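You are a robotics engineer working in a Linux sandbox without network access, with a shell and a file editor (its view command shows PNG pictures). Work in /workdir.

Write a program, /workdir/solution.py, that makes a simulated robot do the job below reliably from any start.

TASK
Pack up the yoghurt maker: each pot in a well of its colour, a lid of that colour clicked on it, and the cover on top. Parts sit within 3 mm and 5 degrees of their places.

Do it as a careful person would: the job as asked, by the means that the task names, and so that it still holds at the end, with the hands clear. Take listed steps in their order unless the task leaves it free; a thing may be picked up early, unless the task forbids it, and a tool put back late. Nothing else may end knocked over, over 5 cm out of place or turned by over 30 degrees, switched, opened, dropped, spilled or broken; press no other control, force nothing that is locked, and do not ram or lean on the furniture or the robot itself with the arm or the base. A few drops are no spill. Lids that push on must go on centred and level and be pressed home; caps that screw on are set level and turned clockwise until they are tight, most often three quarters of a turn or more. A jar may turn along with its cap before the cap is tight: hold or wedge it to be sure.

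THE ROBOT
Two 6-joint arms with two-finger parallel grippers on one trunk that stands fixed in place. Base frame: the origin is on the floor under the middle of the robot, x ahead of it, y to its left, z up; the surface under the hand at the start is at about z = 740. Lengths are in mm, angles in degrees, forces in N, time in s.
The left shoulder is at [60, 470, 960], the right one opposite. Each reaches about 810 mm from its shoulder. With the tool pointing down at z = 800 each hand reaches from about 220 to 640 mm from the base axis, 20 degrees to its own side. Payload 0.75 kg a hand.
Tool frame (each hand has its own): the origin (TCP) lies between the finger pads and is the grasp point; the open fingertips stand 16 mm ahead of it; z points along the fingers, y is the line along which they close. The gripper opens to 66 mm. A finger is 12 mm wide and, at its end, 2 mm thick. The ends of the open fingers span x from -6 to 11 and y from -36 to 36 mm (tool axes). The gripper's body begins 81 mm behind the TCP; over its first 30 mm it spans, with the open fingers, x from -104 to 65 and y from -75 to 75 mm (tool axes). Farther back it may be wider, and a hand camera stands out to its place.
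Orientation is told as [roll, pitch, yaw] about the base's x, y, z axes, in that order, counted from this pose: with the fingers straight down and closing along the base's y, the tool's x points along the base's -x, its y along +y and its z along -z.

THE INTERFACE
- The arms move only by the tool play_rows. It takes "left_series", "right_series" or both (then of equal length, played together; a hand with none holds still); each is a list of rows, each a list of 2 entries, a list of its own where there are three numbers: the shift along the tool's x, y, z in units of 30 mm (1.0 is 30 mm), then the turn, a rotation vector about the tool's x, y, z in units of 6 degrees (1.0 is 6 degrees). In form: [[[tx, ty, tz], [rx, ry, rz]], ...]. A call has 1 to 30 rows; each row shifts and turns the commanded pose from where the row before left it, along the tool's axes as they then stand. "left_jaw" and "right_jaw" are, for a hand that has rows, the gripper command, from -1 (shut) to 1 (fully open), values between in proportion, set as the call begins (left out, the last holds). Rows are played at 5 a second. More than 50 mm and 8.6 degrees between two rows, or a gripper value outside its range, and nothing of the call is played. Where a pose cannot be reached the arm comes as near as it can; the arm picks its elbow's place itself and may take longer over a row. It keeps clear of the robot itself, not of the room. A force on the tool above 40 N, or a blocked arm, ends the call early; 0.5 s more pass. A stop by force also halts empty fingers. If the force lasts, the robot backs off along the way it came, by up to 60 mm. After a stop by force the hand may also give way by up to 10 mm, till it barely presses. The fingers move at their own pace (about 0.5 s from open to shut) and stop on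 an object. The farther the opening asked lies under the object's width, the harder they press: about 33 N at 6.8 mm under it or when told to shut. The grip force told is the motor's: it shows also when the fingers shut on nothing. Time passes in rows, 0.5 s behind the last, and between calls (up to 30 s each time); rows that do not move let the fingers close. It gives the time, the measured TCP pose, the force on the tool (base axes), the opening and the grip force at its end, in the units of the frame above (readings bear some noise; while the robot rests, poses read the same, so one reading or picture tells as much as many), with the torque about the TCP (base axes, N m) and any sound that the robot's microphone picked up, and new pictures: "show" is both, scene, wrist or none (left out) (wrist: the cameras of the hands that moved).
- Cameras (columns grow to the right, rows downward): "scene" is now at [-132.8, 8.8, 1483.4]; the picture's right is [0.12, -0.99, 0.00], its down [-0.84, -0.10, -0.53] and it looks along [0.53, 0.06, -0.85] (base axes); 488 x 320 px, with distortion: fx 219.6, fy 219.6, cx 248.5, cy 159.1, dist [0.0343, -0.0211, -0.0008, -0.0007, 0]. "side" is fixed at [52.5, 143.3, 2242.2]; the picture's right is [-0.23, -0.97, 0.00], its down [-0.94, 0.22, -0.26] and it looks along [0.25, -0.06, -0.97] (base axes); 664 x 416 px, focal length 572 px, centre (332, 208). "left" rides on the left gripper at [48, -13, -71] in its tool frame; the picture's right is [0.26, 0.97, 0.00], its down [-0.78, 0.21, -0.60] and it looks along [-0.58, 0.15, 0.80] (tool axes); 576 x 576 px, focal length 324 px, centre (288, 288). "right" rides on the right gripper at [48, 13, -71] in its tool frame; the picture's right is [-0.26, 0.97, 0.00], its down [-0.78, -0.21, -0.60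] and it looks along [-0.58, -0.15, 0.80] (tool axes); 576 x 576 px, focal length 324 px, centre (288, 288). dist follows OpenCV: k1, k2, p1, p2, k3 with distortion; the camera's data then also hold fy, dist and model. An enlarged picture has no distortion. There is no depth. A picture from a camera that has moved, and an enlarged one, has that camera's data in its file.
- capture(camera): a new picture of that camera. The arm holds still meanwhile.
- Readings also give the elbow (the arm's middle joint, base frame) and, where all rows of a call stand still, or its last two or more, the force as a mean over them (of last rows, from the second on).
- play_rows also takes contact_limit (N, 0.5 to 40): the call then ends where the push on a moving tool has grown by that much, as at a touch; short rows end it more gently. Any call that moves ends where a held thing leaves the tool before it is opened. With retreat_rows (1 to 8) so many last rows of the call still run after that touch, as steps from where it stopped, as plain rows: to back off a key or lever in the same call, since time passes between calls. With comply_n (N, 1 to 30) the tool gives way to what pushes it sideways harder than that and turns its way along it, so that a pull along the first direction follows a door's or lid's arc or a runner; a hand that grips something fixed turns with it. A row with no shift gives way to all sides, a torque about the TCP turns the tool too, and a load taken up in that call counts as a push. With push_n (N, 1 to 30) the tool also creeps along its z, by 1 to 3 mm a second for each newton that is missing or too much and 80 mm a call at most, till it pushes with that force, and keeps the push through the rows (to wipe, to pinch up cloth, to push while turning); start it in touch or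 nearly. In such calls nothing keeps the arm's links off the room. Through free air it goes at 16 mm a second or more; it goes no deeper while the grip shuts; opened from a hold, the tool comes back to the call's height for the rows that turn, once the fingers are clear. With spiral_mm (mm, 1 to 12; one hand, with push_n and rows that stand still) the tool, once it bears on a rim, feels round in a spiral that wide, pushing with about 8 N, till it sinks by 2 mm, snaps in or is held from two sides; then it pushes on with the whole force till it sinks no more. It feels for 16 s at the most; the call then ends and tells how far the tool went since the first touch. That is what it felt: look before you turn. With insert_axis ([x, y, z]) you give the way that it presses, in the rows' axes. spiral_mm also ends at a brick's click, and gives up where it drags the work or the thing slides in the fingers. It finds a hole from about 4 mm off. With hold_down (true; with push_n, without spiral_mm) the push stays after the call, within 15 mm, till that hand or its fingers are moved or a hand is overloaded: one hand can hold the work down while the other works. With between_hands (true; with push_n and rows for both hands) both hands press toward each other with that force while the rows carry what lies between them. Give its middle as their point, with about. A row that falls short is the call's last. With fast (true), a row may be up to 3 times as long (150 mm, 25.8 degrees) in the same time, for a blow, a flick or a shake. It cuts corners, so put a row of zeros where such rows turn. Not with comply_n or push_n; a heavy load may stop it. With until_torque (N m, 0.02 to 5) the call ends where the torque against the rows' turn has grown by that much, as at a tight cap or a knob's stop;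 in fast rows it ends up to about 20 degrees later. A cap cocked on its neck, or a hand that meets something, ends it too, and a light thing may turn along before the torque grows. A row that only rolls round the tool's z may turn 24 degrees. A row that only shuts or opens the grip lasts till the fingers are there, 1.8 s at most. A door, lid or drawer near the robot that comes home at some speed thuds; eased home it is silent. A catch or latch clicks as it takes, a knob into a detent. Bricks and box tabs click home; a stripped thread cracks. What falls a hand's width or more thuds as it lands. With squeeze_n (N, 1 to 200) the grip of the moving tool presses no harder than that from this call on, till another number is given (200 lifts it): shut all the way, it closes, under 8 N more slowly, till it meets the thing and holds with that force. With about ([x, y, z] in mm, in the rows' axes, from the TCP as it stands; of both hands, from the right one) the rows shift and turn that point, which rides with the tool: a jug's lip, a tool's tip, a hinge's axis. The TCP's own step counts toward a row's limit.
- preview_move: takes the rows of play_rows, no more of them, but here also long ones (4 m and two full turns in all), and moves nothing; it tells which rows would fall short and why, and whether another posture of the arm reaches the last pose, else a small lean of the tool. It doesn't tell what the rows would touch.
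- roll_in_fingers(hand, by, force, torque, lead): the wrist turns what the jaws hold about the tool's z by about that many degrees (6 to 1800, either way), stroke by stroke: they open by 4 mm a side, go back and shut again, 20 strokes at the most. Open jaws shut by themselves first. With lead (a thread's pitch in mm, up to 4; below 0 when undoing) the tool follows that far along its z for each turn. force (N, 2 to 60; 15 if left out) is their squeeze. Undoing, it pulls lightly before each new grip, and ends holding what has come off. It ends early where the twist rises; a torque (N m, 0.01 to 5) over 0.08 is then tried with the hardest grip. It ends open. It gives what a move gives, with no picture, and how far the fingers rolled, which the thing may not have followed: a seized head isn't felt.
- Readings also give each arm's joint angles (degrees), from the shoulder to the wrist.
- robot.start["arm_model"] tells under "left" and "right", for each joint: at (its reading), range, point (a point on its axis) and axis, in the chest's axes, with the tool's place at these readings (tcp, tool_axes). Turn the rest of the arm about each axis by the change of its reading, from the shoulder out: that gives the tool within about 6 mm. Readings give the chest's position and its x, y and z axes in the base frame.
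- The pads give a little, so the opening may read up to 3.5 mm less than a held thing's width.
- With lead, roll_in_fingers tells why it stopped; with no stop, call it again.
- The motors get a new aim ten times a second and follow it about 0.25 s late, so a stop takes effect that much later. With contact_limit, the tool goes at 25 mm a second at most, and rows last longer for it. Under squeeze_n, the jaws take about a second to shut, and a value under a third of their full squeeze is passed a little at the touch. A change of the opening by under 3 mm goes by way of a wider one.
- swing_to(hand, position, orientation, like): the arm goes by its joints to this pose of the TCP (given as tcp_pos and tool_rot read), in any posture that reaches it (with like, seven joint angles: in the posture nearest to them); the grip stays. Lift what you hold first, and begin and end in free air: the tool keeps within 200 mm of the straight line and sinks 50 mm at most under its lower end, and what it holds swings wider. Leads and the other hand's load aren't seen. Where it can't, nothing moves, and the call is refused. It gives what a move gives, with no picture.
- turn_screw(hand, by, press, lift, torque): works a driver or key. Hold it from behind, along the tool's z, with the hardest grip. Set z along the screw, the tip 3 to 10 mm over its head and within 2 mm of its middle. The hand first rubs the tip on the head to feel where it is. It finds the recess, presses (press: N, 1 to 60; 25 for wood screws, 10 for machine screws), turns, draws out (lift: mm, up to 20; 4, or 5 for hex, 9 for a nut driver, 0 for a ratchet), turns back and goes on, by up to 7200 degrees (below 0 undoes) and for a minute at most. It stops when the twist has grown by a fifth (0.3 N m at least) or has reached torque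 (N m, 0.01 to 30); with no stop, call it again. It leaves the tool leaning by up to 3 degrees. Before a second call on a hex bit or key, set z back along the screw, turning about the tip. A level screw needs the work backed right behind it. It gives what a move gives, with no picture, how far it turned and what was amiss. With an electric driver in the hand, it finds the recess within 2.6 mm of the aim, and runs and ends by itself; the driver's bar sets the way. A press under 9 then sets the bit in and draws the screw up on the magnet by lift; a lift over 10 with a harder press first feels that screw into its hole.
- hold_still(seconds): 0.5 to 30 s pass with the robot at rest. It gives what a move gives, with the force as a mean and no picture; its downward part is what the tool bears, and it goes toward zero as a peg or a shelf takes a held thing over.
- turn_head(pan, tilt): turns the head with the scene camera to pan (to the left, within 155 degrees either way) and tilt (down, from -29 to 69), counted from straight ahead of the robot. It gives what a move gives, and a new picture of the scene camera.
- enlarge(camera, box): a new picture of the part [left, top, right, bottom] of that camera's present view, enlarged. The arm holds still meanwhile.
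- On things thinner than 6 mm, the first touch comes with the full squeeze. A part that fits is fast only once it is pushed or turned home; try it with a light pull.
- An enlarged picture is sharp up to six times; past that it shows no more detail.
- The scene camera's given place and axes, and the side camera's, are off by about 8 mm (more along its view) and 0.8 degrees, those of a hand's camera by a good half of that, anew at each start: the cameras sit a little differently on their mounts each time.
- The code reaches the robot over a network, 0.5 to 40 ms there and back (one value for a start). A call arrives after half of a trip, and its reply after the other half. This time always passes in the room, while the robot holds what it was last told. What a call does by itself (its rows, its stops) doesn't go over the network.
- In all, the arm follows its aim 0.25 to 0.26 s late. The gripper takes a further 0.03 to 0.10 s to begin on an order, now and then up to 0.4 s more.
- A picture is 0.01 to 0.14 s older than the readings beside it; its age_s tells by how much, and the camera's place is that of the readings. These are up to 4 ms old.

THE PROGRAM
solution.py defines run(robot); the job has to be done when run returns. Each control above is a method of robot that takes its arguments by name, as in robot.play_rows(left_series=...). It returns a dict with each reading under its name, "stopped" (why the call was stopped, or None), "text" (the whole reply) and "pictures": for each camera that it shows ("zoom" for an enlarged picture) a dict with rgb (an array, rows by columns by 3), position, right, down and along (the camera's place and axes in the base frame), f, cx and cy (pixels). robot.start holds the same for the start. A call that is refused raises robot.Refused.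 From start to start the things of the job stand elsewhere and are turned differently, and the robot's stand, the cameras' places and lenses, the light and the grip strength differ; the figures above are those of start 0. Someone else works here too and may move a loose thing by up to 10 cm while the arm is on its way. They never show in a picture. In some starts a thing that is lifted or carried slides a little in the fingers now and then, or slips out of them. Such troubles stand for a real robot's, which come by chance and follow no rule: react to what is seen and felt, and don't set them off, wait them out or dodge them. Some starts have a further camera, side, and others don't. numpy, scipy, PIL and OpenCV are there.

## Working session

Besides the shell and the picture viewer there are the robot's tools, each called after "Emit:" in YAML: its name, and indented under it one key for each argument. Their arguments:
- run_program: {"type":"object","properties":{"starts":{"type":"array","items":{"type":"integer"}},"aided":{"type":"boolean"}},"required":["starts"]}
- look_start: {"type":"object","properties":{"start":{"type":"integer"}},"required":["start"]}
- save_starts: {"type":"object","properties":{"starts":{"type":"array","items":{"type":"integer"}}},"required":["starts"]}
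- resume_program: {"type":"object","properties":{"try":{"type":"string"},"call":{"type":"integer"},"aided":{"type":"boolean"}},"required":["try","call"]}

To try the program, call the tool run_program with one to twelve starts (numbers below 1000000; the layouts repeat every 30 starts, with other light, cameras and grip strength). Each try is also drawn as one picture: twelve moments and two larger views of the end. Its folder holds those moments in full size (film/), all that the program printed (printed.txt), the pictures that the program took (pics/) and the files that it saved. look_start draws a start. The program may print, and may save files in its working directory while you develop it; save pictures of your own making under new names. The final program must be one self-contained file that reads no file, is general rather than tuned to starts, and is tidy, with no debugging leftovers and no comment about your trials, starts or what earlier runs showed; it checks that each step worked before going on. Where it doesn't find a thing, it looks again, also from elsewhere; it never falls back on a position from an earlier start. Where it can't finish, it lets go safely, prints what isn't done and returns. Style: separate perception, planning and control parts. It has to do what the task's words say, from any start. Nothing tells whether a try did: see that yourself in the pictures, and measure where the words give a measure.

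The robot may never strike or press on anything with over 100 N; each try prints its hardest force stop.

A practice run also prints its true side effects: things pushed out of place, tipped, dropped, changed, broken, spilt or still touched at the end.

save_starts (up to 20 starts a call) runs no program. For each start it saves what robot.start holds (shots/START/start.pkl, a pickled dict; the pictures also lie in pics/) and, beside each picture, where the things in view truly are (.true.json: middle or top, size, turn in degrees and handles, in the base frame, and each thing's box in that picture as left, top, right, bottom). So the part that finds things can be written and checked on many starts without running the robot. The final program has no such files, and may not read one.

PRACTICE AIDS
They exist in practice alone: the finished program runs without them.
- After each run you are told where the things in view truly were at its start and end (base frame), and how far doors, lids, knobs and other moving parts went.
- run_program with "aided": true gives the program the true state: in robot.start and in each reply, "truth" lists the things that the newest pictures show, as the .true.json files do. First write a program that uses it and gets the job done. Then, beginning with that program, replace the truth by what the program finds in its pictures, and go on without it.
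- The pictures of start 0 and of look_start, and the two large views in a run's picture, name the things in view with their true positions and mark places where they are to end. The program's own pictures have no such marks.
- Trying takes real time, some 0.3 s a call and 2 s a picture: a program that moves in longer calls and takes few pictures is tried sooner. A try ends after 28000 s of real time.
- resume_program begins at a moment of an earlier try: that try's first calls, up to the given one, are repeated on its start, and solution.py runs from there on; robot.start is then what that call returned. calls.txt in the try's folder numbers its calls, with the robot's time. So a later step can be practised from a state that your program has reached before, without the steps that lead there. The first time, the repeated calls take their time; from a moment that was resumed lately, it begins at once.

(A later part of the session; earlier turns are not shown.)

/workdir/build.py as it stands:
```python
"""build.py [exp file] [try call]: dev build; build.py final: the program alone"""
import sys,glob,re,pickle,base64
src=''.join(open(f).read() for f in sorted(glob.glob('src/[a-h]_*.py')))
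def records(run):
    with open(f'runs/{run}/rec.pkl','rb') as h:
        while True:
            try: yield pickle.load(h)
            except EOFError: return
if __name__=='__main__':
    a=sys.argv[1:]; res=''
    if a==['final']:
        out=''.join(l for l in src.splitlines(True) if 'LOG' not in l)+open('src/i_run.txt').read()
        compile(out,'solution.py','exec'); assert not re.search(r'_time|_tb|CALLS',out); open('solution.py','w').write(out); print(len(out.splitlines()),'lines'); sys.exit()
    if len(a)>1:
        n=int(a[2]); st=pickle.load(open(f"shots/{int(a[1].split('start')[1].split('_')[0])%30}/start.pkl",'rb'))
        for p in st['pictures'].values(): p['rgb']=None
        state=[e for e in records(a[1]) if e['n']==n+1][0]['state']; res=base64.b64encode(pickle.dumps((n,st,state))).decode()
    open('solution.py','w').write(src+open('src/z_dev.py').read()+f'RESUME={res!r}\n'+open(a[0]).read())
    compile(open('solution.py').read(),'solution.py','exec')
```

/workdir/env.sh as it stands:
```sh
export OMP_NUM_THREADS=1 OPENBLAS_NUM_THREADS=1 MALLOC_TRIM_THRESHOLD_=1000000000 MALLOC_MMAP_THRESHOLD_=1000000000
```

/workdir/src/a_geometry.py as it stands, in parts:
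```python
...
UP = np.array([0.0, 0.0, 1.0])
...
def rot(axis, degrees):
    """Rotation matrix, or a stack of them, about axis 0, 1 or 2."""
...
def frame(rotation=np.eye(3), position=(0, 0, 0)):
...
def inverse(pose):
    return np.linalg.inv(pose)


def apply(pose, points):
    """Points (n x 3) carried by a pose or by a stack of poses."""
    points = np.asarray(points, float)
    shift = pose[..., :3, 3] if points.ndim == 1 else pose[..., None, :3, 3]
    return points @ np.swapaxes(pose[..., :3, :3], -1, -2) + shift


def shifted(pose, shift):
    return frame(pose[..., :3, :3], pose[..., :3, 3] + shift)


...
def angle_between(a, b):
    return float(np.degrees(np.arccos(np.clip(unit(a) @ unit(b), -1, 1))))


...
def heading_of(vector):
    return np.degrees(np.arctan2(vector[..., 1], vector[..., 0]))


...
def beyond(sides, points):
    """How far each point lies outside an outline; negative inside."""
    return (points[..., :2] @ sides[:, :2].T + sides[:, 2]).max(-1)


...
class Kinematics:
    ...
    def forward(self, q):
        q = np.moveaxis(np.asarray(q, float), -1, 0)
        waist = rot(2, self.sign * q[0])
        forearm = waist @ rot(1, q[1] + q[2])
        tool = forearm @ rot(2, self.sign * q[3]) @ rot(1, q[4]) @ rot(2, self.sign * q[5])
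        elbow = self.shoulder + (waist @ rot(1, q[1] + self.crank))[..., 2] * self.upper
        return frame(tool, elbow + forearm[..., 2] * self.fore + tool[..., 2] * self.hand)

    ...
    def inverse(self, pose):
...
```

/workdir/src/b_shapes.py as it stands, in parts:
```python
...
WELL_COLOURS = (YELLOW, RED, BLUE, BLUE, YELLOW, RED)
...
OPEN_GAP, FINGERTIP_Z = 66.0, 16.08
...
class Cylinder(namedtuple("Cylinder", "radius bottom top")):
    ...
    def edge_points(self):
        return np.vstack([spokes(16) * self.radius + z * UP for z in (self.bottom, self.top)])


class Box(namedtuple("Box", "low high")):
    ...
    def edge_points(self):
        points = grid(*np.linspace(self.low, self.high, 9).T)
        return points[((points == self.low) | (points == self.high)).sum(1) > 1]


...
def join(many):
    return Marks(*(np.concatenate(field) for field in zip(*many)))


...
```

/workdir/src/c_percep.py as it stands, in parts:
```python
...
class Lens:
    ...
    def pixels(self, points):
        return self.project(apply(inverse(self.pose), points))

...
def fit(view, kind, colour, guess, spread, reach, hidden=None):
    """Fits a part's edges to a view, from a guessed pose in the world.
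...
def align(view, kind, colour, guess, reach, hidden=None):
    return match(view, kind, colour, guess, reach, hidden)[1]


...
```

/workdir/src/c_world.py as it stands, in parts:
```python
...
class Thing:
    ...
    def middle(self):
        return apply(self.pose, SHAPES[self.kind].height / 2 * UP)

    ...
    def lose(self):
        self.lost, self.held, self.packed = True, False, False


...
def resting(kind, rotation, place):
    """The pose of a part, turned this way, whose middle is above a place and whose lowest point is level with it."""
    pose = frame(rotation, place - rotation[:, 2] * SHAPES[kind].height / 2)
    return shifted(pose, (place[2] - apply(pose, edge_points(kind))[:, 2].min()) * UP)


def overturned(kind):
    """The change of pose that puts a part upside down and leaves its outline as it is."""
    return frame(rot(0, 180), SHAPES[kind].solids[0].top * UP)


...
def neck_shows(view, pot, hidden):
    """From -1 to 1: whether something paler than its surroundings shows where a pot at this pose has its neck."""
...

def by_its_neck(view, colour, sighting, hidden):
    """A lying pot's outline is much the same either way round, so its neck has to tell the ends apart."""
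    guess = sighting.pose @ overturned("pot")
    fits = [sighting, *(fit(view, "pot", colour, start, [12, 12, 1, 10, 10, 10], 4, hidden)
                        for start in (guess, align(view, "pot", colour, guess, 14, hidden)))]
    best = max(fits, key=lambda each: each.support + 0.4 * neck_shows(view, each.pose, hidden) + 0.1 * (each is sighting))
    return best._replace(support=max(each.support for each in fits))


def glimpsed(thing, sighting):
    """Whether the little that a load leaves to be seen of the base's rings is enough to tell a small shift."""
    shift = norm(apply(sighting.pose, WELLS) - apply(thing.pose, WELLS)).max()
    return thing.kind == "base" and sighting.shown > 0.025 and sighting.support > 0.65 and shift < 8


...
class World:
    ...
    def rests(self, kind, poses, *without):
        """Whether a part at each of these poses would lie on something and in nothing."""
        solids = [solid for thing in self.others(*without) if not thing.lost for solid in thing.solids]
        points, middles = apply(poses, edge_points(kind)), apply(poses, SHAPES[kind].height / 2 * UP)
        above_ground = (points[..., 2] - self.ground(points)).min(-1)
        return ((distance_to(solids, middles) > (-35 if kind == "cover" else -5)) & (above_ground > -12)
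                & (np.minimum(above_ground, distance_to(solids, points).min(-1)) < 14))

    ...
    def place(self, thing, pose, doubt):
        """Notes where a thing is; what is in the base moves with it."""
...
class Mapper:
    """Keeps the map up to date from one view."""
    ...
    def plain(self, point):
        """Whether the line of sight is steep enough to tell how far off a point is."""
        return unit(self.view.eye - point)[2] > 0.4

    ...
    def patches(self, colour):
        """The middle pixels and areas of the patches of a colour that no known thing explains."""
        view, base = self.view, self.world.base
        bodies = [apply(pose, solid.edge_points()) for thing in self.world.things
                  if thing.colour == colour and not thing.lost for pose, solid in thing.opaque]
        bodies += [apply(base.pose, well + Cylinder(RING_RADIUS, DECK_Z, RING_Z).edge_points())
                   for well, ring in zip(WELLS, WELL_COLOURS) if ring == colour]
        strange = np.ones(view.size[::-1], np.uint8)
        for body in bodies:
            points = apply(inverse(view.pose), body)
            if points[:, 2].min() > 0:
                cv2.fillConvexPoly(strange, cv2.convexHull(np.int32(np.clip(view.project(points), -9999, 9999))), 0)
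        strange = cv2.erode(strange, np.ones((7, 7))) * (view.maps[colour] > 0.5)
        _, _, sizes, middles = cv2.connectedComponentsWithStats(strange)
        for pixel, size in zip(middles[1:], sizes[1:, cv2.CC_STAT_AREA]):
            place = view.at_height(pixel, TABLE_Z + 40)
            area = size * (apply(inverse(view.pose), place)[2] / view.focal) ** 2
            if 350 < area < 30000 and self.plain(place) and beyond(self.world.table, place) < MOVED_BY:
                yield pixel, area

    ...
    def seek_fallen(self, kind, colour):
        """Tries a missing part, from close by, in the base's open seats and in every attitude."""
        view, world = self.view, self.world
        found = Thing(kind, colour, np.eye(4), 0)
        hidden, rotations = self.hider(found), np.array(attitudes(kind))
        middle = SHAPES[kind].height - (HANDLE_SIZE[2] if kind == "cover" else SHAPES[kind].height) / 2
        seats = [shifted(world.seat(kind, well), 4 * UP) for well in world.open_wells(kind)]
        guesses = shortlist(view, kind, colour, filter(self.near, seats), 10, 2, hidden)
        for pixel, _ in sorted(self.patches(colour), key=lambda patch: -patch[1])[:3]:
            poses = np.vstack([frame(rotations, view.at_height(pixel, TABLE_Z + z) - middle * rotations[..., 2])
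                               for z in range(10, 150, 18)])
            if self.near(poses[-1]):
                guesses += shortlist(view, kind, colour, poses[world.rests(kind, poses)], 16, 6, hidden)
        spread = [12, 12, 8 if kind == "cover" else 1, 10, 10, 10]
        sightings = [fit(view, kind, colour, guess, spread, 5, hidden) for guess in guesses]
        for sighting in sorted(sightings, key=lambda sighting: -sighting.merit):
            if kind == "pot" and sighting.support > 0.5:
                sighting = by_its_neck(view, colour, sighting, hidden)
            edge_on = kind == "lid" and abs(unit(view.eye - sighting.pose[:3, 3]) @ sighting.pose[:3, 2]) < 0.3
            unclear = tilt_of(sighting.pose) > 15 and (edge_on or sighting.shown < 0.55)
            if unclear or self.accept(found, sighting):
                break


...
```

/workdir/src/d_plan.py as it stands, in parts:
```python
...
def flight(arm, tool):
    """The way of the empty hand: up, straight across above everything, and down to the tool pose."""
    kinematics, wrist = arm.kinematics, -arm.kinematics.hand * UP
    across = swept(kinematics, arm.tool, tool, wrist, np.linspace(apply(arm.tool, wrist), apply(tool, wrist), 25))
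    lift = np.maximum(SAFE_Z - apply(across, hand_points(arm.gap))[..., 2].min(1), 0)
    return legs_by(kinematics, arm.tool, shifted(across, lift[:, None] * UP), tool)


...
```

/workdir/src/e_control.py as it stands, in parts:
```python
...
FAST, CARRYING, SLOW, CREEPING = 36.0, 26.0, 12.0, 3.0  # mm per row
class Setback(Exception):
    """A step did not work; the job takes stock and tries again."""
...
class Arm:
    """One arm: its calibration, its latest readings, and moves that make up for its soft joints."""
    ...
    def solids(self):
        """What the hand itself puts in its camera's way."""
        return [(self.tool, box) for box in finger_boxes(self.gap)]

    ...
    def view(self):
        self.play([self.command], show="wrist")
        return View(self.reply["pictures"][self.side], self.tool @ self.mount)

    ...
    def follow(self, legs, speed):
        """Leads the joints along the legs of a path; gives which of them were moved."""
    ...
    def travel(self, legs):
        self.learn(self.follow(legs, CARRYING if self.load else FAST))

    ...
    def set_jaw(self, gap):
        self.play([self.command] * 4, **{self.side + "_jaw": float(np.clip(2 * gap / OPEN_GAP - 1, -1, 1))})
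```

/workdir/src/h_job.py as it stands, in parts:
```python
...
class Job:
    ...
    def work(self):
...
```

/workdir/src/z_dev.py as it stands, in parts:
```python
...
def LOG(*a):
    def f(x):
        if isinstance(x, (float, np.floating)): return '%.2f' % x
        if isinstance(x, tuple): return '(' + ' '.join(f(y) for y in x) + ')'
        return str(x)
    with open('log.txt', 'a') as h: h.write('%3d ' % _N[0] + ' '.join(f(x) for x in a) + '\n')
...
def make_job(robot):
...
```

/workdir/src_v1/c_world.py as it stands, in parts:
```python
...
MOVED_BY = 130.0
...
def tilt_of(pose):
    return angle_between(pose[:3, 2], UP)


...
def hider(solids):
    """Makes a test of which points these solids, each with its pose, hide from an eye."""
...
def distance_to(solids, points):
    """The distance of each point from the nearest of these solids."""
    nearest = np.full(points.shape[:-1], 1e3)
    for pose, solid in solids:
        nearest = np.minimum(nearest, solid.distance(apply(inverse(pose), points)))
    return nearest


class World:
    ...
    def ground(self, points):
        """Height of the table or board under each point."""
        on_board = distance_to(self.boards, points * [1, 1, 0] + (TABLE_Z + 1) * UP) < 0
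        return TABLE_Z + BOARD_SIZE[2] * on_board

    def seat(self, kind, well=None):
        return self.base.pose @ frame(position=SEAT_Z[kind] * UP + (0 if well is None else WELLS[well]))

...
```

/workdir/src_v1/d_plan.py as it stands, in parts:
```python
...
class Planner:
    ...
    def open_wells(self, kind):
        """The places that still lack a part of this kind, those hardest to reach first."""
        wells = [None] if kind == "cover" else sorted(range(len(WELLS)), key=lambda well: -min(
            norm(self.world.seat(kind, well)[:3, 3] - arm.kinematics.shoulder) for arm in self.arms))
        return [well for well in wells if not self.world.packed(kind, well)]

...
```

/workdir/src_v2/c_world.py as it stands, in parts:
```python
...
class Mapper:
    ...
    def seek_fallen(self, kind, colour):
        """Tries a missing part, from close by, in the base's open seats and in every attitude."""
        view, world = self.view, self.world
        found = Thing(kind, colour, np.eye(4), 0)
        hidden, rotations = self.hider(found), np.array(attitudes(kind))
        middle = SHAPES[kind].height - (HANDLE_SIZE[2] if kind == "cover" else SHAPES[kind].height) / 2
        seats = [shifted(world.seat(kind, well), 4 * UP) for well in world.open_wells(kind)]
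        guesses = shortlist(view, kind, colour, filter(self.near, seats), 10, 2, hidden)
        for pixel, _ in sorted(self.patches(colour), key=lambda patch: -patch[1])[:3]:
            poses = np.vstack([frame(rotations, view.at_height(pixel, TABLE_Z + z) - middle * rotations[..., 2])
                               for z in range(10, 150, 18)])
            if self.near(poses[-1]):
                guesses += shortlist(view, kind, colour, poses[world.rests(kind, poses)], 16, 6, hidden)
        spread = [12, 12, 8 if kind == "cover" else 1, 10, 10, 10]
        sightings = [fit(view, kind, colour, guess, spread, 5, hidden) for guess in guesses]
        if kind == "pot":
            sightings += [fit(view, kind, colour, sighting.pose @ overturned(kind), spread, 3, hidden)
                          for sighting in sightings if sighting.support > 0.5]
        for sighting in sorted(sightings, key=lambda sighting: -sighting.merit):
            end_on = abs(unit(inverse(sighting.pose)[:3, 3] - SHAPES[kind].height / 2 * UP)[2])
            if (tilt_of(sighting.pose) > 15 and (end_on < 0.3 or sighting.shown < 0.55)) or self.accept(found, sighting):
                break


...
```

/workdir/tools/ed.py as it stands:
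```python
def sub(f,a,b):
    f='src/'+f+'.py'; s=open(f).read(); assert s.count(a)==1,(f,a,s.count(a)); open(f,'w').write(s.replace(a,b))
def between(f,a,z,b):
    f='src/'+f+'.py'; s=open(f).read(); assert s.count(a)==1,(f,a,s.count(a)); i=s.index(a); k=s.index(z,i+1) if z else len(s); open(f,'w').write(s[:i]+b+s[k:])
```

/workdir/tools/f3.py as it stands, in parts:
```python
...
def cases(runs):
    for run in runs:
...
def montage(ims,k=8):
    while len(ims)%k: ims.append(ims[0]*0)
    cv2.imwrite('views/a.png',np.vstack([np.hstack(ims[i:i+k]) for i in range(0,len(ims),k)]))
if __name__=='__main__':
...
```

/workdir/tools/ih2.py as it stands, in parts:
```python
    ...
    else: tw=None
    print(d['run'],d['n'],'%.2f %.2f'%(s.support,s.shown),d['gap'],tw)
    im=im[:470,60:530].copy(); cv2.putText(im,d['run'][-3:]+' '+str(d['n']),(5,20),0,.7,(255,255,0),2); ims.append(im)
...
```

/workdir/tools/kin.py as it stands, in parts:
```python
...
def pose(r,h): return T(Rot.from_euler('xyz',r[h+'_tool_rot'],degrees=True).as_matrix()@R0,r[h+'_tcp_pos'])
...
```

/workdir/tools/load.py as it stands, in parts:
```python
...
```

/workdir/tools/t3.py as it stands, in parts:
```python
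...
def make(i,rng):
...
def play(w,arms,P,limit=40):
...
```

View /workdir/views/a.png

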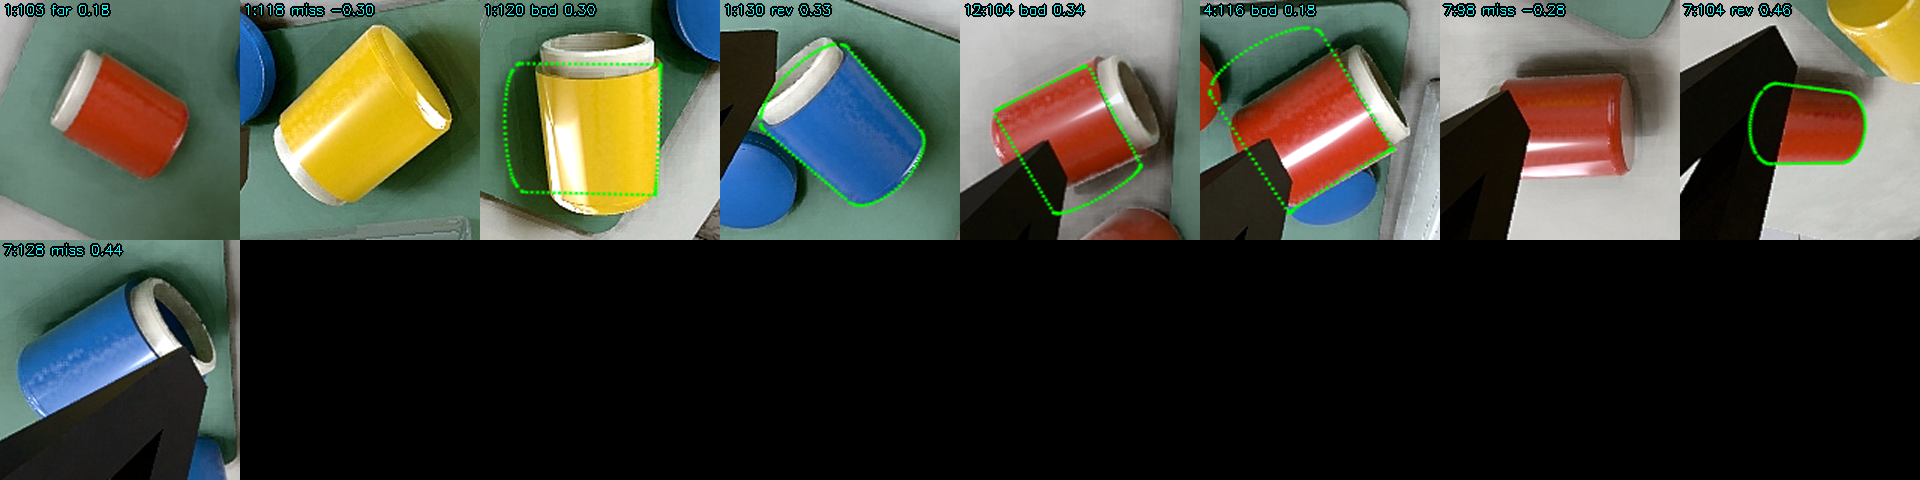

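```bash
cd /workdir && . ./env.sh && python - <<'EOF'
exec(open('tools/ed.py').read())
between('c_world','def by_its_neck(','def glimpsed(','''def by_its_neck(view, colour, sighting, hidden):
    """A fallen pot's outline is much the same either way round, so its neck has to tell the ends apart."""
    guess = sighting.pose @ overturned("pot")
    fits = [sighting, *(fit(view, "pot", colour, start, [12, 12, 1, 10, 10, 10], 4, hidden)
                        for start in (guess, align(view, "pot", colour, guess, 14, hidden)))]
    supports, necks = np.transpose([(each.support, neck_shows(view, each.pose, hidden)) for each in fits])
    best = np.argmax(supports + 0.45 * necks + [0.05, 0, 0])
    return fits[best]._replace(support=supports.max() * (0.8 + 0.2 * necks[best]))


''')
sub('c_world','''        for sighting in sorted(sightings, key=lambda sighting: -sighting.merit):
            if kind == "pot" and sighting.support > 0.5:
                sighting = by_its_neck(view, colour, sighting, hidden)
''','''        if kind == "pot":
            sightings = [by_its_neck(view, colour, sighting, hidden) if tilt_of(sighting.pose) > 45 else sighting
                         for sighting in sightings if sighting.support > 0.3]
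        for sighting in sorted(sightings, key=lambda sighting: -sighting.merit):
''')
EOF
sed -i "s#cv2.imwrite('views/a.png',np.vstack(\[np.hstack(ims\[i:i+k\])#cv2.imwrite('views/%s.png'%__import__('os').environ.get('OUT','a'),np.vstack([np.hstack(ims[i:i+k])#" tools/f3.py
(OUT=b python tools/f3.py 042_start12 042_start4 > /tmp/b.txt &) ; time python tools/f3.py 042_start1 042_start7; sleep 5; cat /tmp/b.txt
```

```text
start1 103 far end 0.18 shown 1.00 dist 312 3.9s [116. 131.   6.] tilt 19
start1 118 miss end -0.30 shown 0.84 dist 243 2.1s  
start1 120 miss end 0.30 shown 0.98 dist 234 4.1s  
start7 98 miss end -0.28 shown 0.42 dist 269 1.7s  
start7 104 rev end 0.46 shown 0.02 dist 353 2.6s [17. -0. -3.] tilt 93
start7 128 miss end 0.44 shown 0.41 dist 253 1.4s  
{'far': 1, 'ok': 29, 'miss': 4, 'rev': 1}
start12 104 bad end 0.34 shown 0.81 dist 260 3.6s [15. -6. -5.] tilt 93
start4 118 miss end -0.36 shown 0.91 dist 205 4.1s  
{'bad': 1, 'ok': 28, 'miss': 1}
real	1m43.893s
user	1m42.292s
sys	0m0.316s
```

```bash
cd /workdir && . ./env.sh && cat > tools/f6.py <<'EOF'
exec(open('tools/f3.py').read().split("if __name__=='__main__':\n    runs")[0])
want=[tuple(a.split(':')) for a in sys.argv[1:]]
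for run,n,j,arm,v,t in cases(sorted({'042_start'+a for a,_ in want})):
    if (run[9:],str(n)) not in want: continue
    true=copy(t); t.pose=frame(position=[*(t.middle[:2]+[300,0]),740]); t.lose(); m=Mapper(j.world,v,.004,arm.solids); print(run,n)
    B=by_its_neck
    def d(s): return 'su%.2f sh%.2f ang%4.0f off%s'%(s.support,s.shown,angle_between(s.pose[:3,2],true.pose[:3,2]),(apply(s.pose,34.5*UP)-true.middle).round())
    def by_its_neck(v,c,s,h):
        r=B(v,c,s,h); print('  ',d(s),'->',d(r),'neck %.1f'%neck_shows(v,r.pose,h),'rests',j.world.rests('pot',r.pose)); return r
    m.seek_fallen('pot',t.colour); by_its_neck=B
EOF
python tools/f6.py 1:118 1:120 4:118 12:104
```

```text
042_start1 118
042_start1 120
   su0.47 sh0.89 ang 127 off[ 2. -1. 29.] -> su0.38 sh0.89 ang 127 off[ 2. -1. 29.] neck 0.0 rests True
   su0.72 sh1.00 ang  92 off[ 3.  1. 13.] -> su0.44 sh1.00 ang  92 off[ 3.  1. 13.] neck -0.9 rests True
   su0.46 sh1.00 ang 122 off[ 1.  7. 18.] -> su0.37 sh1.00 ang 122 off[ 1.  7. 18.] neck 0.0 rests True
   su0.45 sh0.99 ang  99 off[ 4.  6. 21.] -> su0.36 sh0.99 ang  99 off[ 4.  6. 21.] neck 0.0 rests True
   su0.55 sh0.86 ang  91 off[21. -9. 50.] -> su0.47 sh0.95 ang  90 off[28. -6. 46.] neck 0.3 rests True
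   su0.60 sh0.96 ang 177 off[ -6.  11. -10.] -> su0.60 sh0.98 ang   1 off[-0.  1. -2.] neck 1.0 rests True
   su0.50 sh0.35 ang  64 off[-185. -107.   22.] -> su0.40 sh0.25 ang 119 off[-202. -106.   21.] neck 0.0 rests False
   su0.54 sh0.36 ang  64 off[-203. -111.    4.] -> su0.39 sh0.36 ang  64 off[-203. -111.    4.] neck -0.3 rests True
   su0.52 sh0.33 ang 109 off[-201. -122.  -11.] -> su0.42 sh0.33 ang 109 off[-201. -122.  -11.] neck 0.0 rests True
042_start12 104
   su0.70 sh0.83 ang  92 off[ 7. -8. -2.] -> su0.70 sh0.67 ang  89 off[15. -6. -5.] neck 1.0 rests True
   su0.53 sh0.62 ang  96 off[  3. -10.   6.] -> su0.32 sh0.62 ang  96 off[  3. -10.   6.] neck -1.0 rests True
   su0.43 sh0.83 ang  16 off[ 7. -8. -0.] -> su0.43 sh0.83 ang  16 off[ 7. -8. -0.] neck 1.0 rests True
   su0.43 sh0.88 ang  15 off[-10. -15.   0.] -> su0.67 sh0.88 ang  15 off[-10. -15.   0.] neck 1.0 rests True
   su0.47 sh0.81 ang  18 off[  7. -11.  -7.] -> su0.64 sh0.81 ang  18 off[  7. -11.  -7.] neck 1.0 rests False
   su0.62 sh0.62 ang  88 off[ 4. -6. 13.] -> su0.37 sh0.62 ang  88 off[ 4. -6. 13.] neck -1.0 rests True
   su0.38 sh0.89 ang   7 off[ 0. 11. 32.] -> su0.64 sh0.89 ang   7 off[ 0. 11. 32.] neck 1.0 rests False
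   su0.41 sh0.83 ang  22 off[  5. -11.   2.] -> su0.49 sh0.83 ang  22 off[  5. -11.   2.] neck 1.0 rests True
   su0.54 sh0.63 ang  92 off[-1. -4. 28.] -> su0.33 sh0.63 ang  92 off[-1. -4. 28.] neck -1.0 rests False
   su0.74 sh0.82 ang  91 off[  7. -10.  -5.] -> su0.74 sh0.67 ang  90 off[15. -6. -5.] neck 1.0 rests True
   su0.38 sh0.77 ang  25 off[10. -9.  4.] -> su0.38 sh0.77 ang  25 off[10. -9.  4.] neck 1.0 rests True
   su0.49 sh0.61 ang  91 off[-7. -1. 46.] -> su0.39 sh0.84 ang  88 off[-15.  -5.  45.] neck -0.0 rests False
042_start4 118
   su0.71 sh0.93 ang   6 off[-6.  8. -9.] -> su0.54 sh0.93 ang   6 off[-6.  8. -9.] neck -0.2 rests False
   su0.42 sh0.94 ang   7 off[-0. -6. 15.] -> su0.33 sh0.94 ang   7 off[-0. -6. 15.] neck -0.1 rests True
   su0.32 sh0.88 ang  19 off[-2. -6. 11.] -> su0.23 sh0.88 ang  19 off[-2. -6. 11.] neck -0.4 rests True
   su0.46 sh0.86 ang  57 off[-8.  3. 12.] -> su0.36 sh0.86 ang  57 off[-8.  3. 12.] neck 0.0 rests True
   su0.63 sh0.92 ang   4 off[-0. -2.  9.] -> su0.50 sh0.92 ang   4 off[-0. -2.  9.] neck -0.2 rests True
   su0.46 sh0.95 ang  58 off[-3. -9. 36.] -> su0.37 sh0.95 ang  58 off[-3. -9. 36.] neck 0.0 rests False
```

```bash
cd /workdir && . ./env.sh && cat > /tmp/x.py <<'EOF'
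exec(open('tools/f3.py').read().split("if __name__=='__main__':\n    runs")[0])
for run,n,j,arm,v,t in cases(['042_start1']):
    if n!=118: continue
    true=copy(t); t.pose=frame(position=[*(t.middle[:2]+[300,0]),740]); t.lose(); m=Mapper(j.world,v,.004,arm.solids)
    print(v.pixels(true.middle),list(m.patches(t.colour)))
    F=fit
    def fit(*a,**k):
        s=F(*a,**k); print('%.2f %.2f'%(s.shown,s.support),angle_between(s.pose[:3,2],true.pose[:3,2]),(apply(s.pose,34.5*UP)-true.middle).round()); return s
    m.seek_fallen('pot',t.colour)
EOF
python /tmp/x.py; cat tools/t3.py; ls tools
```

```text
[249.03 179.13] [(array([17.83, 25.11]), np.float64(614.1296184833684)), (array([93.31, 22.88]), np.float64(799.8365901183737)), (array([349.88, 214.11]), np.float64(429.5147150062657)), (array([253.28, 175.81]), np.float64(3525.2639388781618)), (array([ 42.72, 237.34]), np.float64(4915.464731454642)), (array([473.74, 377.81]), np.float64(18149.133249801853)), (array([ 45.39, 369.64]), np.float64(14192.470107132967))]
0.00 0.00 89.62542494385205 [200. 170.  -6.]
0.00 0.00 61.423005553550325 [200. 170.  -6.]
0.00 0.00 79.32418274220213 [200. 170.  -6.]
0.00 0.00 97.33621583029692 [200. 170.  -6.]
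0.00 0.00 115.25062960409822 [200. 170.  -6.]
0.00 0.00 132.7671466516027 [200. 170.  -6.]
0.00 0.00 89.62542494385205 [ 144. -229.   30.]
0.00 0.00 80.73604208964554 [ 144. -229.   30.]
0.00 0.00 98.5126194966987 [ 144. -229.   30.]
0.00 0.00 107.62541615383861 [ 144. -229.   30.]
0.00 0.00 98.542784596732 [ 144. -229.   30.]
0.00 0.00 80.76626662375968 [ 144. -229.   30.]
0.00 0.00 59.94497157700238 [  25. -194.   -6.]
0.00 0.00 77.94452458188483 [  25. -194.   -6.]
0.00 0.00 95.94413559688564 [  25. -194.   -6.]
0.00 0.00 113.94371937185392 [  25. -194.   -6.]
0.00 0.00 131.94316279144087 [  25. -194.   -6.]
0.00 0.00 149.94214718206922 [  25. -194.   -6.]
"""t3.py [starts]: runs the planner on the true layouts, checking the ways"""
exec(open('tools/load.py').read())
KIND={'yoghurt pot':'pot','pot lid':'lid','clear cover':'cover'}
class A:
    load=None; grip=None; gap=66.
def make(i,rng):
    s=pickle.load(open(f'shots/{i}/start.pkl','rb')); T=truth(i); b=[x for x in T if 'base' in x['name']][0]
    w=World(); w.base=Thing('base',None,frame(rot(2,b['yaw']),[*b['centre'][:2],740]),1); arms=[]
    for h in('left','right'):
        a=A(); a.side=h; a.kinematics=Kinematics(s,h); a.offsets=rng.normal(size=6)*JOINT_SPREAD; a.tool=parked(a.kinematics); arms.append(a)
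    for t in T:
        if t['name'] in KIND: k=KIND[t['name']]; w.things.append(Thing(k,BLUE if k=='cover' else sum(x.kind==k for x in w.things)%3,frame(rot(2,t['yaw']),np.array(t['centre'])-t['size'][2]/2*UP),1))
        if 'board' in t['name']: w.boards.append((frame(rot(2,t['yaw']),[*t['centre'][:2],740]),Box.standing(np.array(t['size']))))
    w.mark_out_table(); return w,arms,Planner(w,arms)
def audit(w,a,legs,what,notes,skip=None):
    path=np.vstack([paced(a.kinematics,l,10) for l in legs]); tools=a.kinematics.forward(path)
    low,high=a.kinematics.limits.T; q=path-a.offsets
    if (q<low).any() or (q>high).any(): notes.append(f'{what}:LIMIT{np.where(((q<low)|(q>high)).any(0))[0]}')
    pts=hand_points(a.gap)
    if a.load: pts=np.vstack([pts,apply(inverse(a.grip),edge_points(a.load.kind))])
    P=apply(tools,pts); d=distance_to(w.solids(a.load or skip),P).min(1)
    if d.min()<min(d[0],d[-1],4)-1: notes.append(f'{what}:HIT{d.min():.0f}')
    if P[...,2].min()<739: notes.append(f'{what}:TABLE')
    o=w.overhang(P[tools[:,2,3]<1060]).max(initial=0)
    if o>MOST_OVERHANG+5: notes.append(f'{what}:OVER{o:.0f}')
    gaps=[norm(a.kinematics.forward(x[-1])[:3,3]-a.kinematics.forward(y[0])[:3,3]) for x,y in zip(legs,legs[1:])]
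    if max(gaps)>2 or abs(np.diff(path,axis=0)).max()>15: notes.append(f'{what}:JUMP{max(gaps):.0f}')
    rows=sum(len(paced(a.kinematics,l,CARRYING if a.load else FAST)) for l in legs)
    a.tool=tools[-1]
    return rows,(P[:,len(hand_points(a.gap)):,2].min(1).max()-740 if a.load else 0)
def play(w,arms,P,limit=40):
    out=[]; notes=[]; slow=0
    while w.stage() and len(out)<limit:
        t0=time.process_time(); m=P.next_move(); slow=max(slow,time.process_time()-t0)
        if m.cost>=IMPOSSIBLE: out.append('FAIL'); break
        a,t=m.arm,m.thing
        for o in arms:
            if o is not a: audit(w,o,flight(o,parked(o.kinematics)),'park',notes)
        tool=t.pose@m.grip; above=withdrawn(tool,CLEAR_OF[t.kind]); lo=P.lookout(a,above)
        if lo is above: notes.append('nolookout')
        a.gap=66.; audit(w,a,flight(a,lo),'fly',notes)
        a.tool,a.load,a.grip,a.gap=tool,t,m.grip,WIDTH[t.kind]; t.held=True
        goal=P.setting_down(a,w.seat(t.kind,m.well) if m.spot is None else m.spot)
        if goal is None: out.append('NOGOAL'); break
        h={'pot':60,'lid':40,'cover':70}[t.kind] if m.spot is None else 22
        rows,top=audit(w,a,P.carriage(a,shifted(goal@m.grip,h*UP)),'carry'+t.kind,notes)
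        t.pose,t.held,t.packed=goal,False,m.spot is None; a.load=None; a.gap=66.; a.tool=P.lookout(a,withdrawn(goal@m.grip,CLEAR_OF[t.kind]))
        out.append(f"{a.side[0].upper() if m.spot is None else a.side[0]}{np.degrees(np.arctan2(-m.grip[2,0],-m.grip[2,2])):.0f}:{m.cost:.0f}^{top:.0f}/{rows}")
    return out,notes,slow
if __name__=='__main__' and sys.argv[0].endswith('t3.py'):
    for i in map(int,sys.argv[1:]) if sys.argv[1:] else range(30):
        out,notes,slow=play(*make(i,np.random.default_rng(i)))
        print(i,len(out),' '.join(out),notes,'%.1fs'%slow,flush=True)
an1.py
an2.py
an3.py
an4.py
bench.py
bench2.py
c.py
cal.py
cal_base.py
cal_fing.py
cal_parts.py
cal_pot.py
col.py
cov.py
ed.py
f1.py
f2.py
f3.py
f4.py
f5.py
f6.py
fing.py
fing2.py
ih.py
ih2.py
ih3.py
j.py
kin.py
lead.py
load.py
look.py
m.py
m2.py
mk_ih.py
mont.py
ov_pot.py
p.py
probe_survey.py
r.py
reach.py
reg0.py
reg1.py
reg2.py
reg3.py
s.py
short.py
summ.py
t1.py
t10.py
t11.py
t12.py
t13.py
t2.py
t3.py
t4.py
t5.py
t6.py
t7.py
t8.py
t9.py
v.py
v2.py
vis.py
```

```bash
cd /workdir && . ./env.sh && python - <<'EOF'
exec(open('tools/ed.py').read())
sub('c_world','''            if 350 < area < 30000 and self.plain(place) and beyond(self.world.table, place) < MOVED_BY:
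                yield pixel, area''','''            if (350 < area < 30000 and self.plain(place) and beyond(self.world.table, place) < MOVED_BY
                    and not hider(self.hand, 0)(place[None], view.eye)[0]):
                yield pixel, area''')
EOF
cat > tools/f7.py <<'EOF'
"""f7.py first last: can the planner deal with a pot that lies at a random place near the ways?"""
exec(open('tools/t3.py').read().split("if __name__")[0])
tally={}
for k in range(int(sys.argv[1]),int(sys.argv[2])):
    rng=np.random.default_rng(k); w,arms,P=make(k%30,rng)
    pots=[t for t in w.things if t.kind=='pot']; t=pots[rng.integers(len(pots))]
    for o in pots:
        if o is not t and rng.random()<.5:
            well=[x for x in w.open_wells('pot') if WELL_COLOURS[x]==o.colour][0]; o.pose=w.seat('pot',well); o.packed=True
    while True:
        p=t.middle+(w.base.middle-t.middle)*rng.random()+rng.normal(size=3)*70; p[2]=w.ground(p)
        pose=resting('pot',rot(2,rng.random()*360)@rot(1,90),p); pts=apply(pose,np.vstack([Cylinder(27,a,a+8).edge_points() for a in range(0,61,15)]))
        d=distance_to(w.solids(t),pts).min()
        if d>0 and beyond(w.table,p)<0 and (d<6 or k%2): break
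    t.pose=pose; start=(p.round(),round(heading_of(pose[:3,2])),round(d))
    st=w.stage; w.stage=lambda:'pot' if st()=='pot' and not t.packed else None
    out,notes,slow=play(w,arms,P,14)
    res='ok' if t.packed else 'fail'; tally[res]=tally.get(res,0)+1
    if res!='ok' or notes: print(k,res,*start,' '.join(out[-4:]),notes,'%.0fs'%slow,flush=True)
print(tally)
EOF
(timeout 560 python tools/f7.py 50 100 > /tmp/b.txt 2>&1 &) ; time timeout 560 python tools/f7.py 0 50; sleep 10; cat /tmp/b.txt
```

```text
0 ok [ 382. -217.  748.] 159 1 L-0:0^81/15 R30:3^82/27 r45:8^30/28 L-0:0^81/12 ['carrypot:HIT-0'] 1s
2 ok [322. 106. 740.] -143 3 r25:7^38/22 L7:1^82/21 r-55:9^70/30 L7:1^115/19 ['fly:OVER137', 'fly:OVER171', 'park:OVER106', 'fly:OVER117', 'park:OVER109'] 1s
3 ok [ 385. -252.  740.] -156 6 r20:8^78/19 L15:1^81/13 r75:16^30/30 L15:1^114/26 ['fly:OVER188', 'fly:OVER177', 'park:OVER198'] 2s
4 ok [ 388. -170.  748.] -78 3 R20:3^82/26 R7:1^82/23 R-40:12^115/26 R-40:9^114/27 ['fly:OVER98', 'fly:OVER116'] 1s
5 fail [651.  -7. 740.] -38 45 R15:1^82/18 r20:7^31/27 L-0:0^82/12 FAIL ['fly:OVER97'] 15s
6 ok [525.  16. 748.] 130 5 L20:2^115/21 r-105:10^60/36 r-45:11^30/31 L20:2^82/26 ['fly:OVER149', 'park:OVER99', 'fly:OVER128', 'park:OVER134'] 14s
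8 fail [643.  84. 740.] 115 2 L-0:0^82/21 r7:7^30/17 L7:1^82/14 FAIL ['fly:OVER162'] 29s
9 ok [654. -79. 740.] -78 59 L35:6^93/17 L20:2^115/18 r65:12^30/37 L7:1^82/14 ['fly:OVER100', 'park:OVER109'] 0s
11 ok [630. 107. 740.] 168 43 L15:1^82/14 l-75:12^48/16 r-55:9^30/28 L15:1^115/21 ['park:OVER109'] 9s
15 ok [ 461. -160.  748.] -85 28 r35:8^30/14 L20:2^82/17 r-55:14^30/32 L25:2^82/12 ['fly:OVER194', 'park:OVER147', 'fly:OVER251', 'park:OVER185'] 1s
16 ok [538.  33. 748.] 31 3 L-0:0^82/20 L7:1^86/27 l75:17^30/27 L20:2^115/22 ['carrypot:HIT2'] 30s
18 ok [509.  72. 748.] 86 1 L25:2^86/19 l-90:10^76/30 r-55:9^30/28 L15:1^82/21 ['fly:OVER160', 'park:OVER122', 'fly:OVER195', 'park:OVER127', 'fly:OVER154', 'park:OVER179'] 8s
19 fail [699. -49. 740.] 158 99 R15:1^82/13 r-0:7^78/32 L-0:0^82/14 FAIL [] 10s
20 ok [330. 190. 740.] -68 1 L35:5^82/19 l90:11^68/23 r-55:9^30/26 L15:1^115/20 ['fly:OVER126', 'park:OVER132'] 11s
21 ok [ 584. -189.  748.] -142 2 r48:8^36/34 L-0:0^81/13 r48:10^39/39 L-0:0^82/12 ['fly:OVER134', 'fly:OVER143'] 0s
22 ok [381. -49. 748.] 90 2 r68:10^34/25 L7:1^81/12 ['park:OVER102'] 1s
24 fail [ 665. -282.  740.] 50 2 L-0:0^81/13 r20:6^30/17 L15:1^82/22 FAIL [] 26s
28 ok [ 323. -122.  748.] -10 2 R25:4^81/21 R15:2^82/19 R-30:8^114/49 ['fly:OVER125'] 0s
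31 ok [494. -43. 748.] -131 61 r-55:10^30/32 L-0:0^115/21 ['fly:OVER206', 'park:OVER155'] 0s
32 fail [575.  22. 748.] 145 2 r20:6^38/15 L7:1^115/19 L20:2^82/13 FAIL ['fly:OVER102', 'park:OVER107'] 30s
33 ok [538.  32. 748.] -22 39 L7:1^115/18 l105:9^30/17 r45:10^30/32 L15:1^82/25 ['fly:OVER128', 'park:OVER100', 'fly:OVER170', 'park:OVER129'] 6s
51 ok [ 420. -130.  748.] 61 16 r45:7^37/33 L-0:0^81/13 r71:11^51/26 L20:1^81/21 ['fly:OVER100', 'park:OVER136'] 1s
53 ok [392. -59. 748.] 67 5 r-20:7^40/27 L-0:0^115/19 l-55:9^30/21 L-0:0^81/20 ['fly:OVER183', 'park:OVER105'] 1s
54 ok [ 363. -248.  748.] 40 3 L20:2^82/13 L-0:0^81/14 r48:9^30/23 L15:1^82/22 ['fly:OVER103', 'fly:OVER104'] 1s
57 ok [ 331. -269.  748.] 56 47 R25:3^81/25 R30:3^81/20 r45:8^30/28 L-0:1^115/19 ['carrypot:LIMIT[1]'] 0s
62 ok [500. -57. 748.] 6 3 R35:4^82/28 l105:9^31/15 r-50:9^30/21 L7:1^115/22 ['fly:OVER166', 'fly:OVER136', 'park:OVER110'] 4s
63 ok [547.  41. 748.] 151 29 r40:8^30/15 L7:1^81/13 r75:14^30/21 L15:1^115/18 ['fly:OVER128', 'park:OVER117', 'fly:OVER115', 'park:OVER196'] 8s
66 ok [467. -71. 748.] -41 0 r50:11^36/34 L25:2^115/21 ['fly:OVER151', 'park:OVER134'] 0s
68 ok [503.  63. 748.] -52 1 r-20:7^30/25 L-0:0^82/18 r65:11^70/22 L7:1^82/22 ['fly:OVER152', 'fly:OVER108', 'park:OVER152'] 0s
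69 fail [607.  93. 740.] 60 14 L7:1^82/14 r-0:7^30/21 L15:1^115/21 FAIL ['fly:OVER141', 'fly:OVER137'] 12s
70 ok [352. 240. 740.] 22 1 L30:4^114/24 l90:11^76/26 r48:8^30/27 L-0:1^115/24 ['fly:OVER183', 'park:OVER160'] 8s
71 ok [634. -70. 740.] -112 80 L15:1^82/15 L25:3^82/18 r-50:9^30/30 L-0:0^82/18 ['fly:OVER122', 'park:OVER121'] 0s
74 fail [651.  98. 740.] 19 5 r-0:5^24/17 L-0:0^82/14 FAIL [] 29s
75 ok [575. -60. 748.] 73 37 L-0:0^81/15 r90:10^30/16 l-45:9^51/26 L-0:0^82/15 ['fly:OVER194', 'park:OVER154', 'fly:OVER202', 'park:OVER145', 'fly:OVER177', 'park:OVER176'] 3s
78 ok [502.  63. 748.] 52 2 L7:1^81/18 l90:9^68/29 r-55:9^30/33 L7:1^82/13 ['fly:OVER195', 'park:OVER129', 'fly:OVER155', 'park:OVER177'] 7s
81 ok [602. -66. 748.] 70 34 L-0:0^81/13 r105:9^39/18 r60:10^30/24 L20:1^81/21 ['fly:OVER100', 'park:OVER126'] 6s
82 fail [602.  89. 740.] 121 0 r-0:7^30/23 L7:1^81/18 FAIL ['fly:OVER135'] 37s
83 ok [523. 111. 748.] -121 2 L15:1^86/18 L15:1^86/21 r-45:11^70/25 L7:1^115/24 ['fly:OVER183', 'park:OVER120', 'fly:OVER140', 'park:OVER148'] 1s
84 ok [ 463. -193.  748.] 142 1 r7:6^86/14 L15:1^82/21 r-45:9^30/21 L15:1^82/23 ['fly:OVER107'] 0s
86 fail [534.   1. 740.] -8 0 r30:8^30/18 L20:1^115/18 L15:1^81/15 FAIL [] 29s
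87 ok [ 353. -281.  748.] -96 64 r-0:6^30/17 L7:1^82/25 r-55:10^30/25 L7:1^82/15 ['fly:OVER105'] 0s
88 ok [ 316. -206.  748.] -128 2 r25:7^30/13 L20:2^115/21 r75:14^30/46 L20:2^115/18 ['fly:OVER131', 'park:OVER127'] 1s
91 ok [545. 135. 748.] -11 6 L25:3^115/30 l90:8^30/18 r48:8^30/29 L-0:0^115/21 ['fly:OVER164', 'park:OVER146'] 4s
92 fail [600. 188. 740.] 0 3 L20:2^82/13 FAIL [] 32s
93 ok [ 521. -121.  748.] -4 67 r40:8^30/12 L15:1^81/13 r75:12^30/24 L15:1^115/19 ['fly:OVER133', 'park:OVER123', 'fly:OVER193', 'park:OVER198'] 0s
real	9m20.010s
user	9m17.531s
sys	0m0.144s
```

```bash
cd /workdir && . ./env.sh && cat > sc5.py <<'EOF'
DROP_KIND, DROPS, LEAST_HEIGHT = 'pot', 2, 55
def run(robot):
    global MOST_SETBACKS_IN_A_ROW
    MOST_SETBACKS_IN_A_ROW = 5
    j=make_job(robot); w=j.world; rng=np.random.default_rng(int(robot.start['left_tcp_pos'][0]*10)); travel=Arm.travel
    when=set(rng.choice(6,DROPS,replace=False).tolist())
    def dropping(arm,legs):
        n=sum(t.packed and t.kind==DROP_KIND for t in w.things)
        if arm.load and arm.load.kind==DROP_KIND and n in when:
            feet=(arm.kinematics.forward(legs[1])@inverse(arm.grip))[:,:3,3]; high=np.where(feet[:,2]>740+LEAST_HEIGHT)[0]; high=high[high>1]
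            if len(high):
                when.discard(n); k=rng.choice(high); arm.follow([legs[0],legs[1][:k+1]],CARRYING); arm.set_jaw(OPEN_GAP)
                LOG('DROPPED',str(arm.load),feet[k]); arm.follow(flight(arm,shifted(arm.tool,45*UP)),FAST); arm.set_jaw(0); raise Setback('staged drop')
        travel(arm,legs)
    Arm.travel=dropping
    j.undone=lambda: w.base is None or w.open_wells(DROP_KIND)
    try: j.work()
    except Exception: LOG(_tb.format_exc()); print('CRASH')
EOF
python build.py sc5.py; cat S
```

```text
#!/bin/bash
cd /workdir; python tools/s.py "$@"
```

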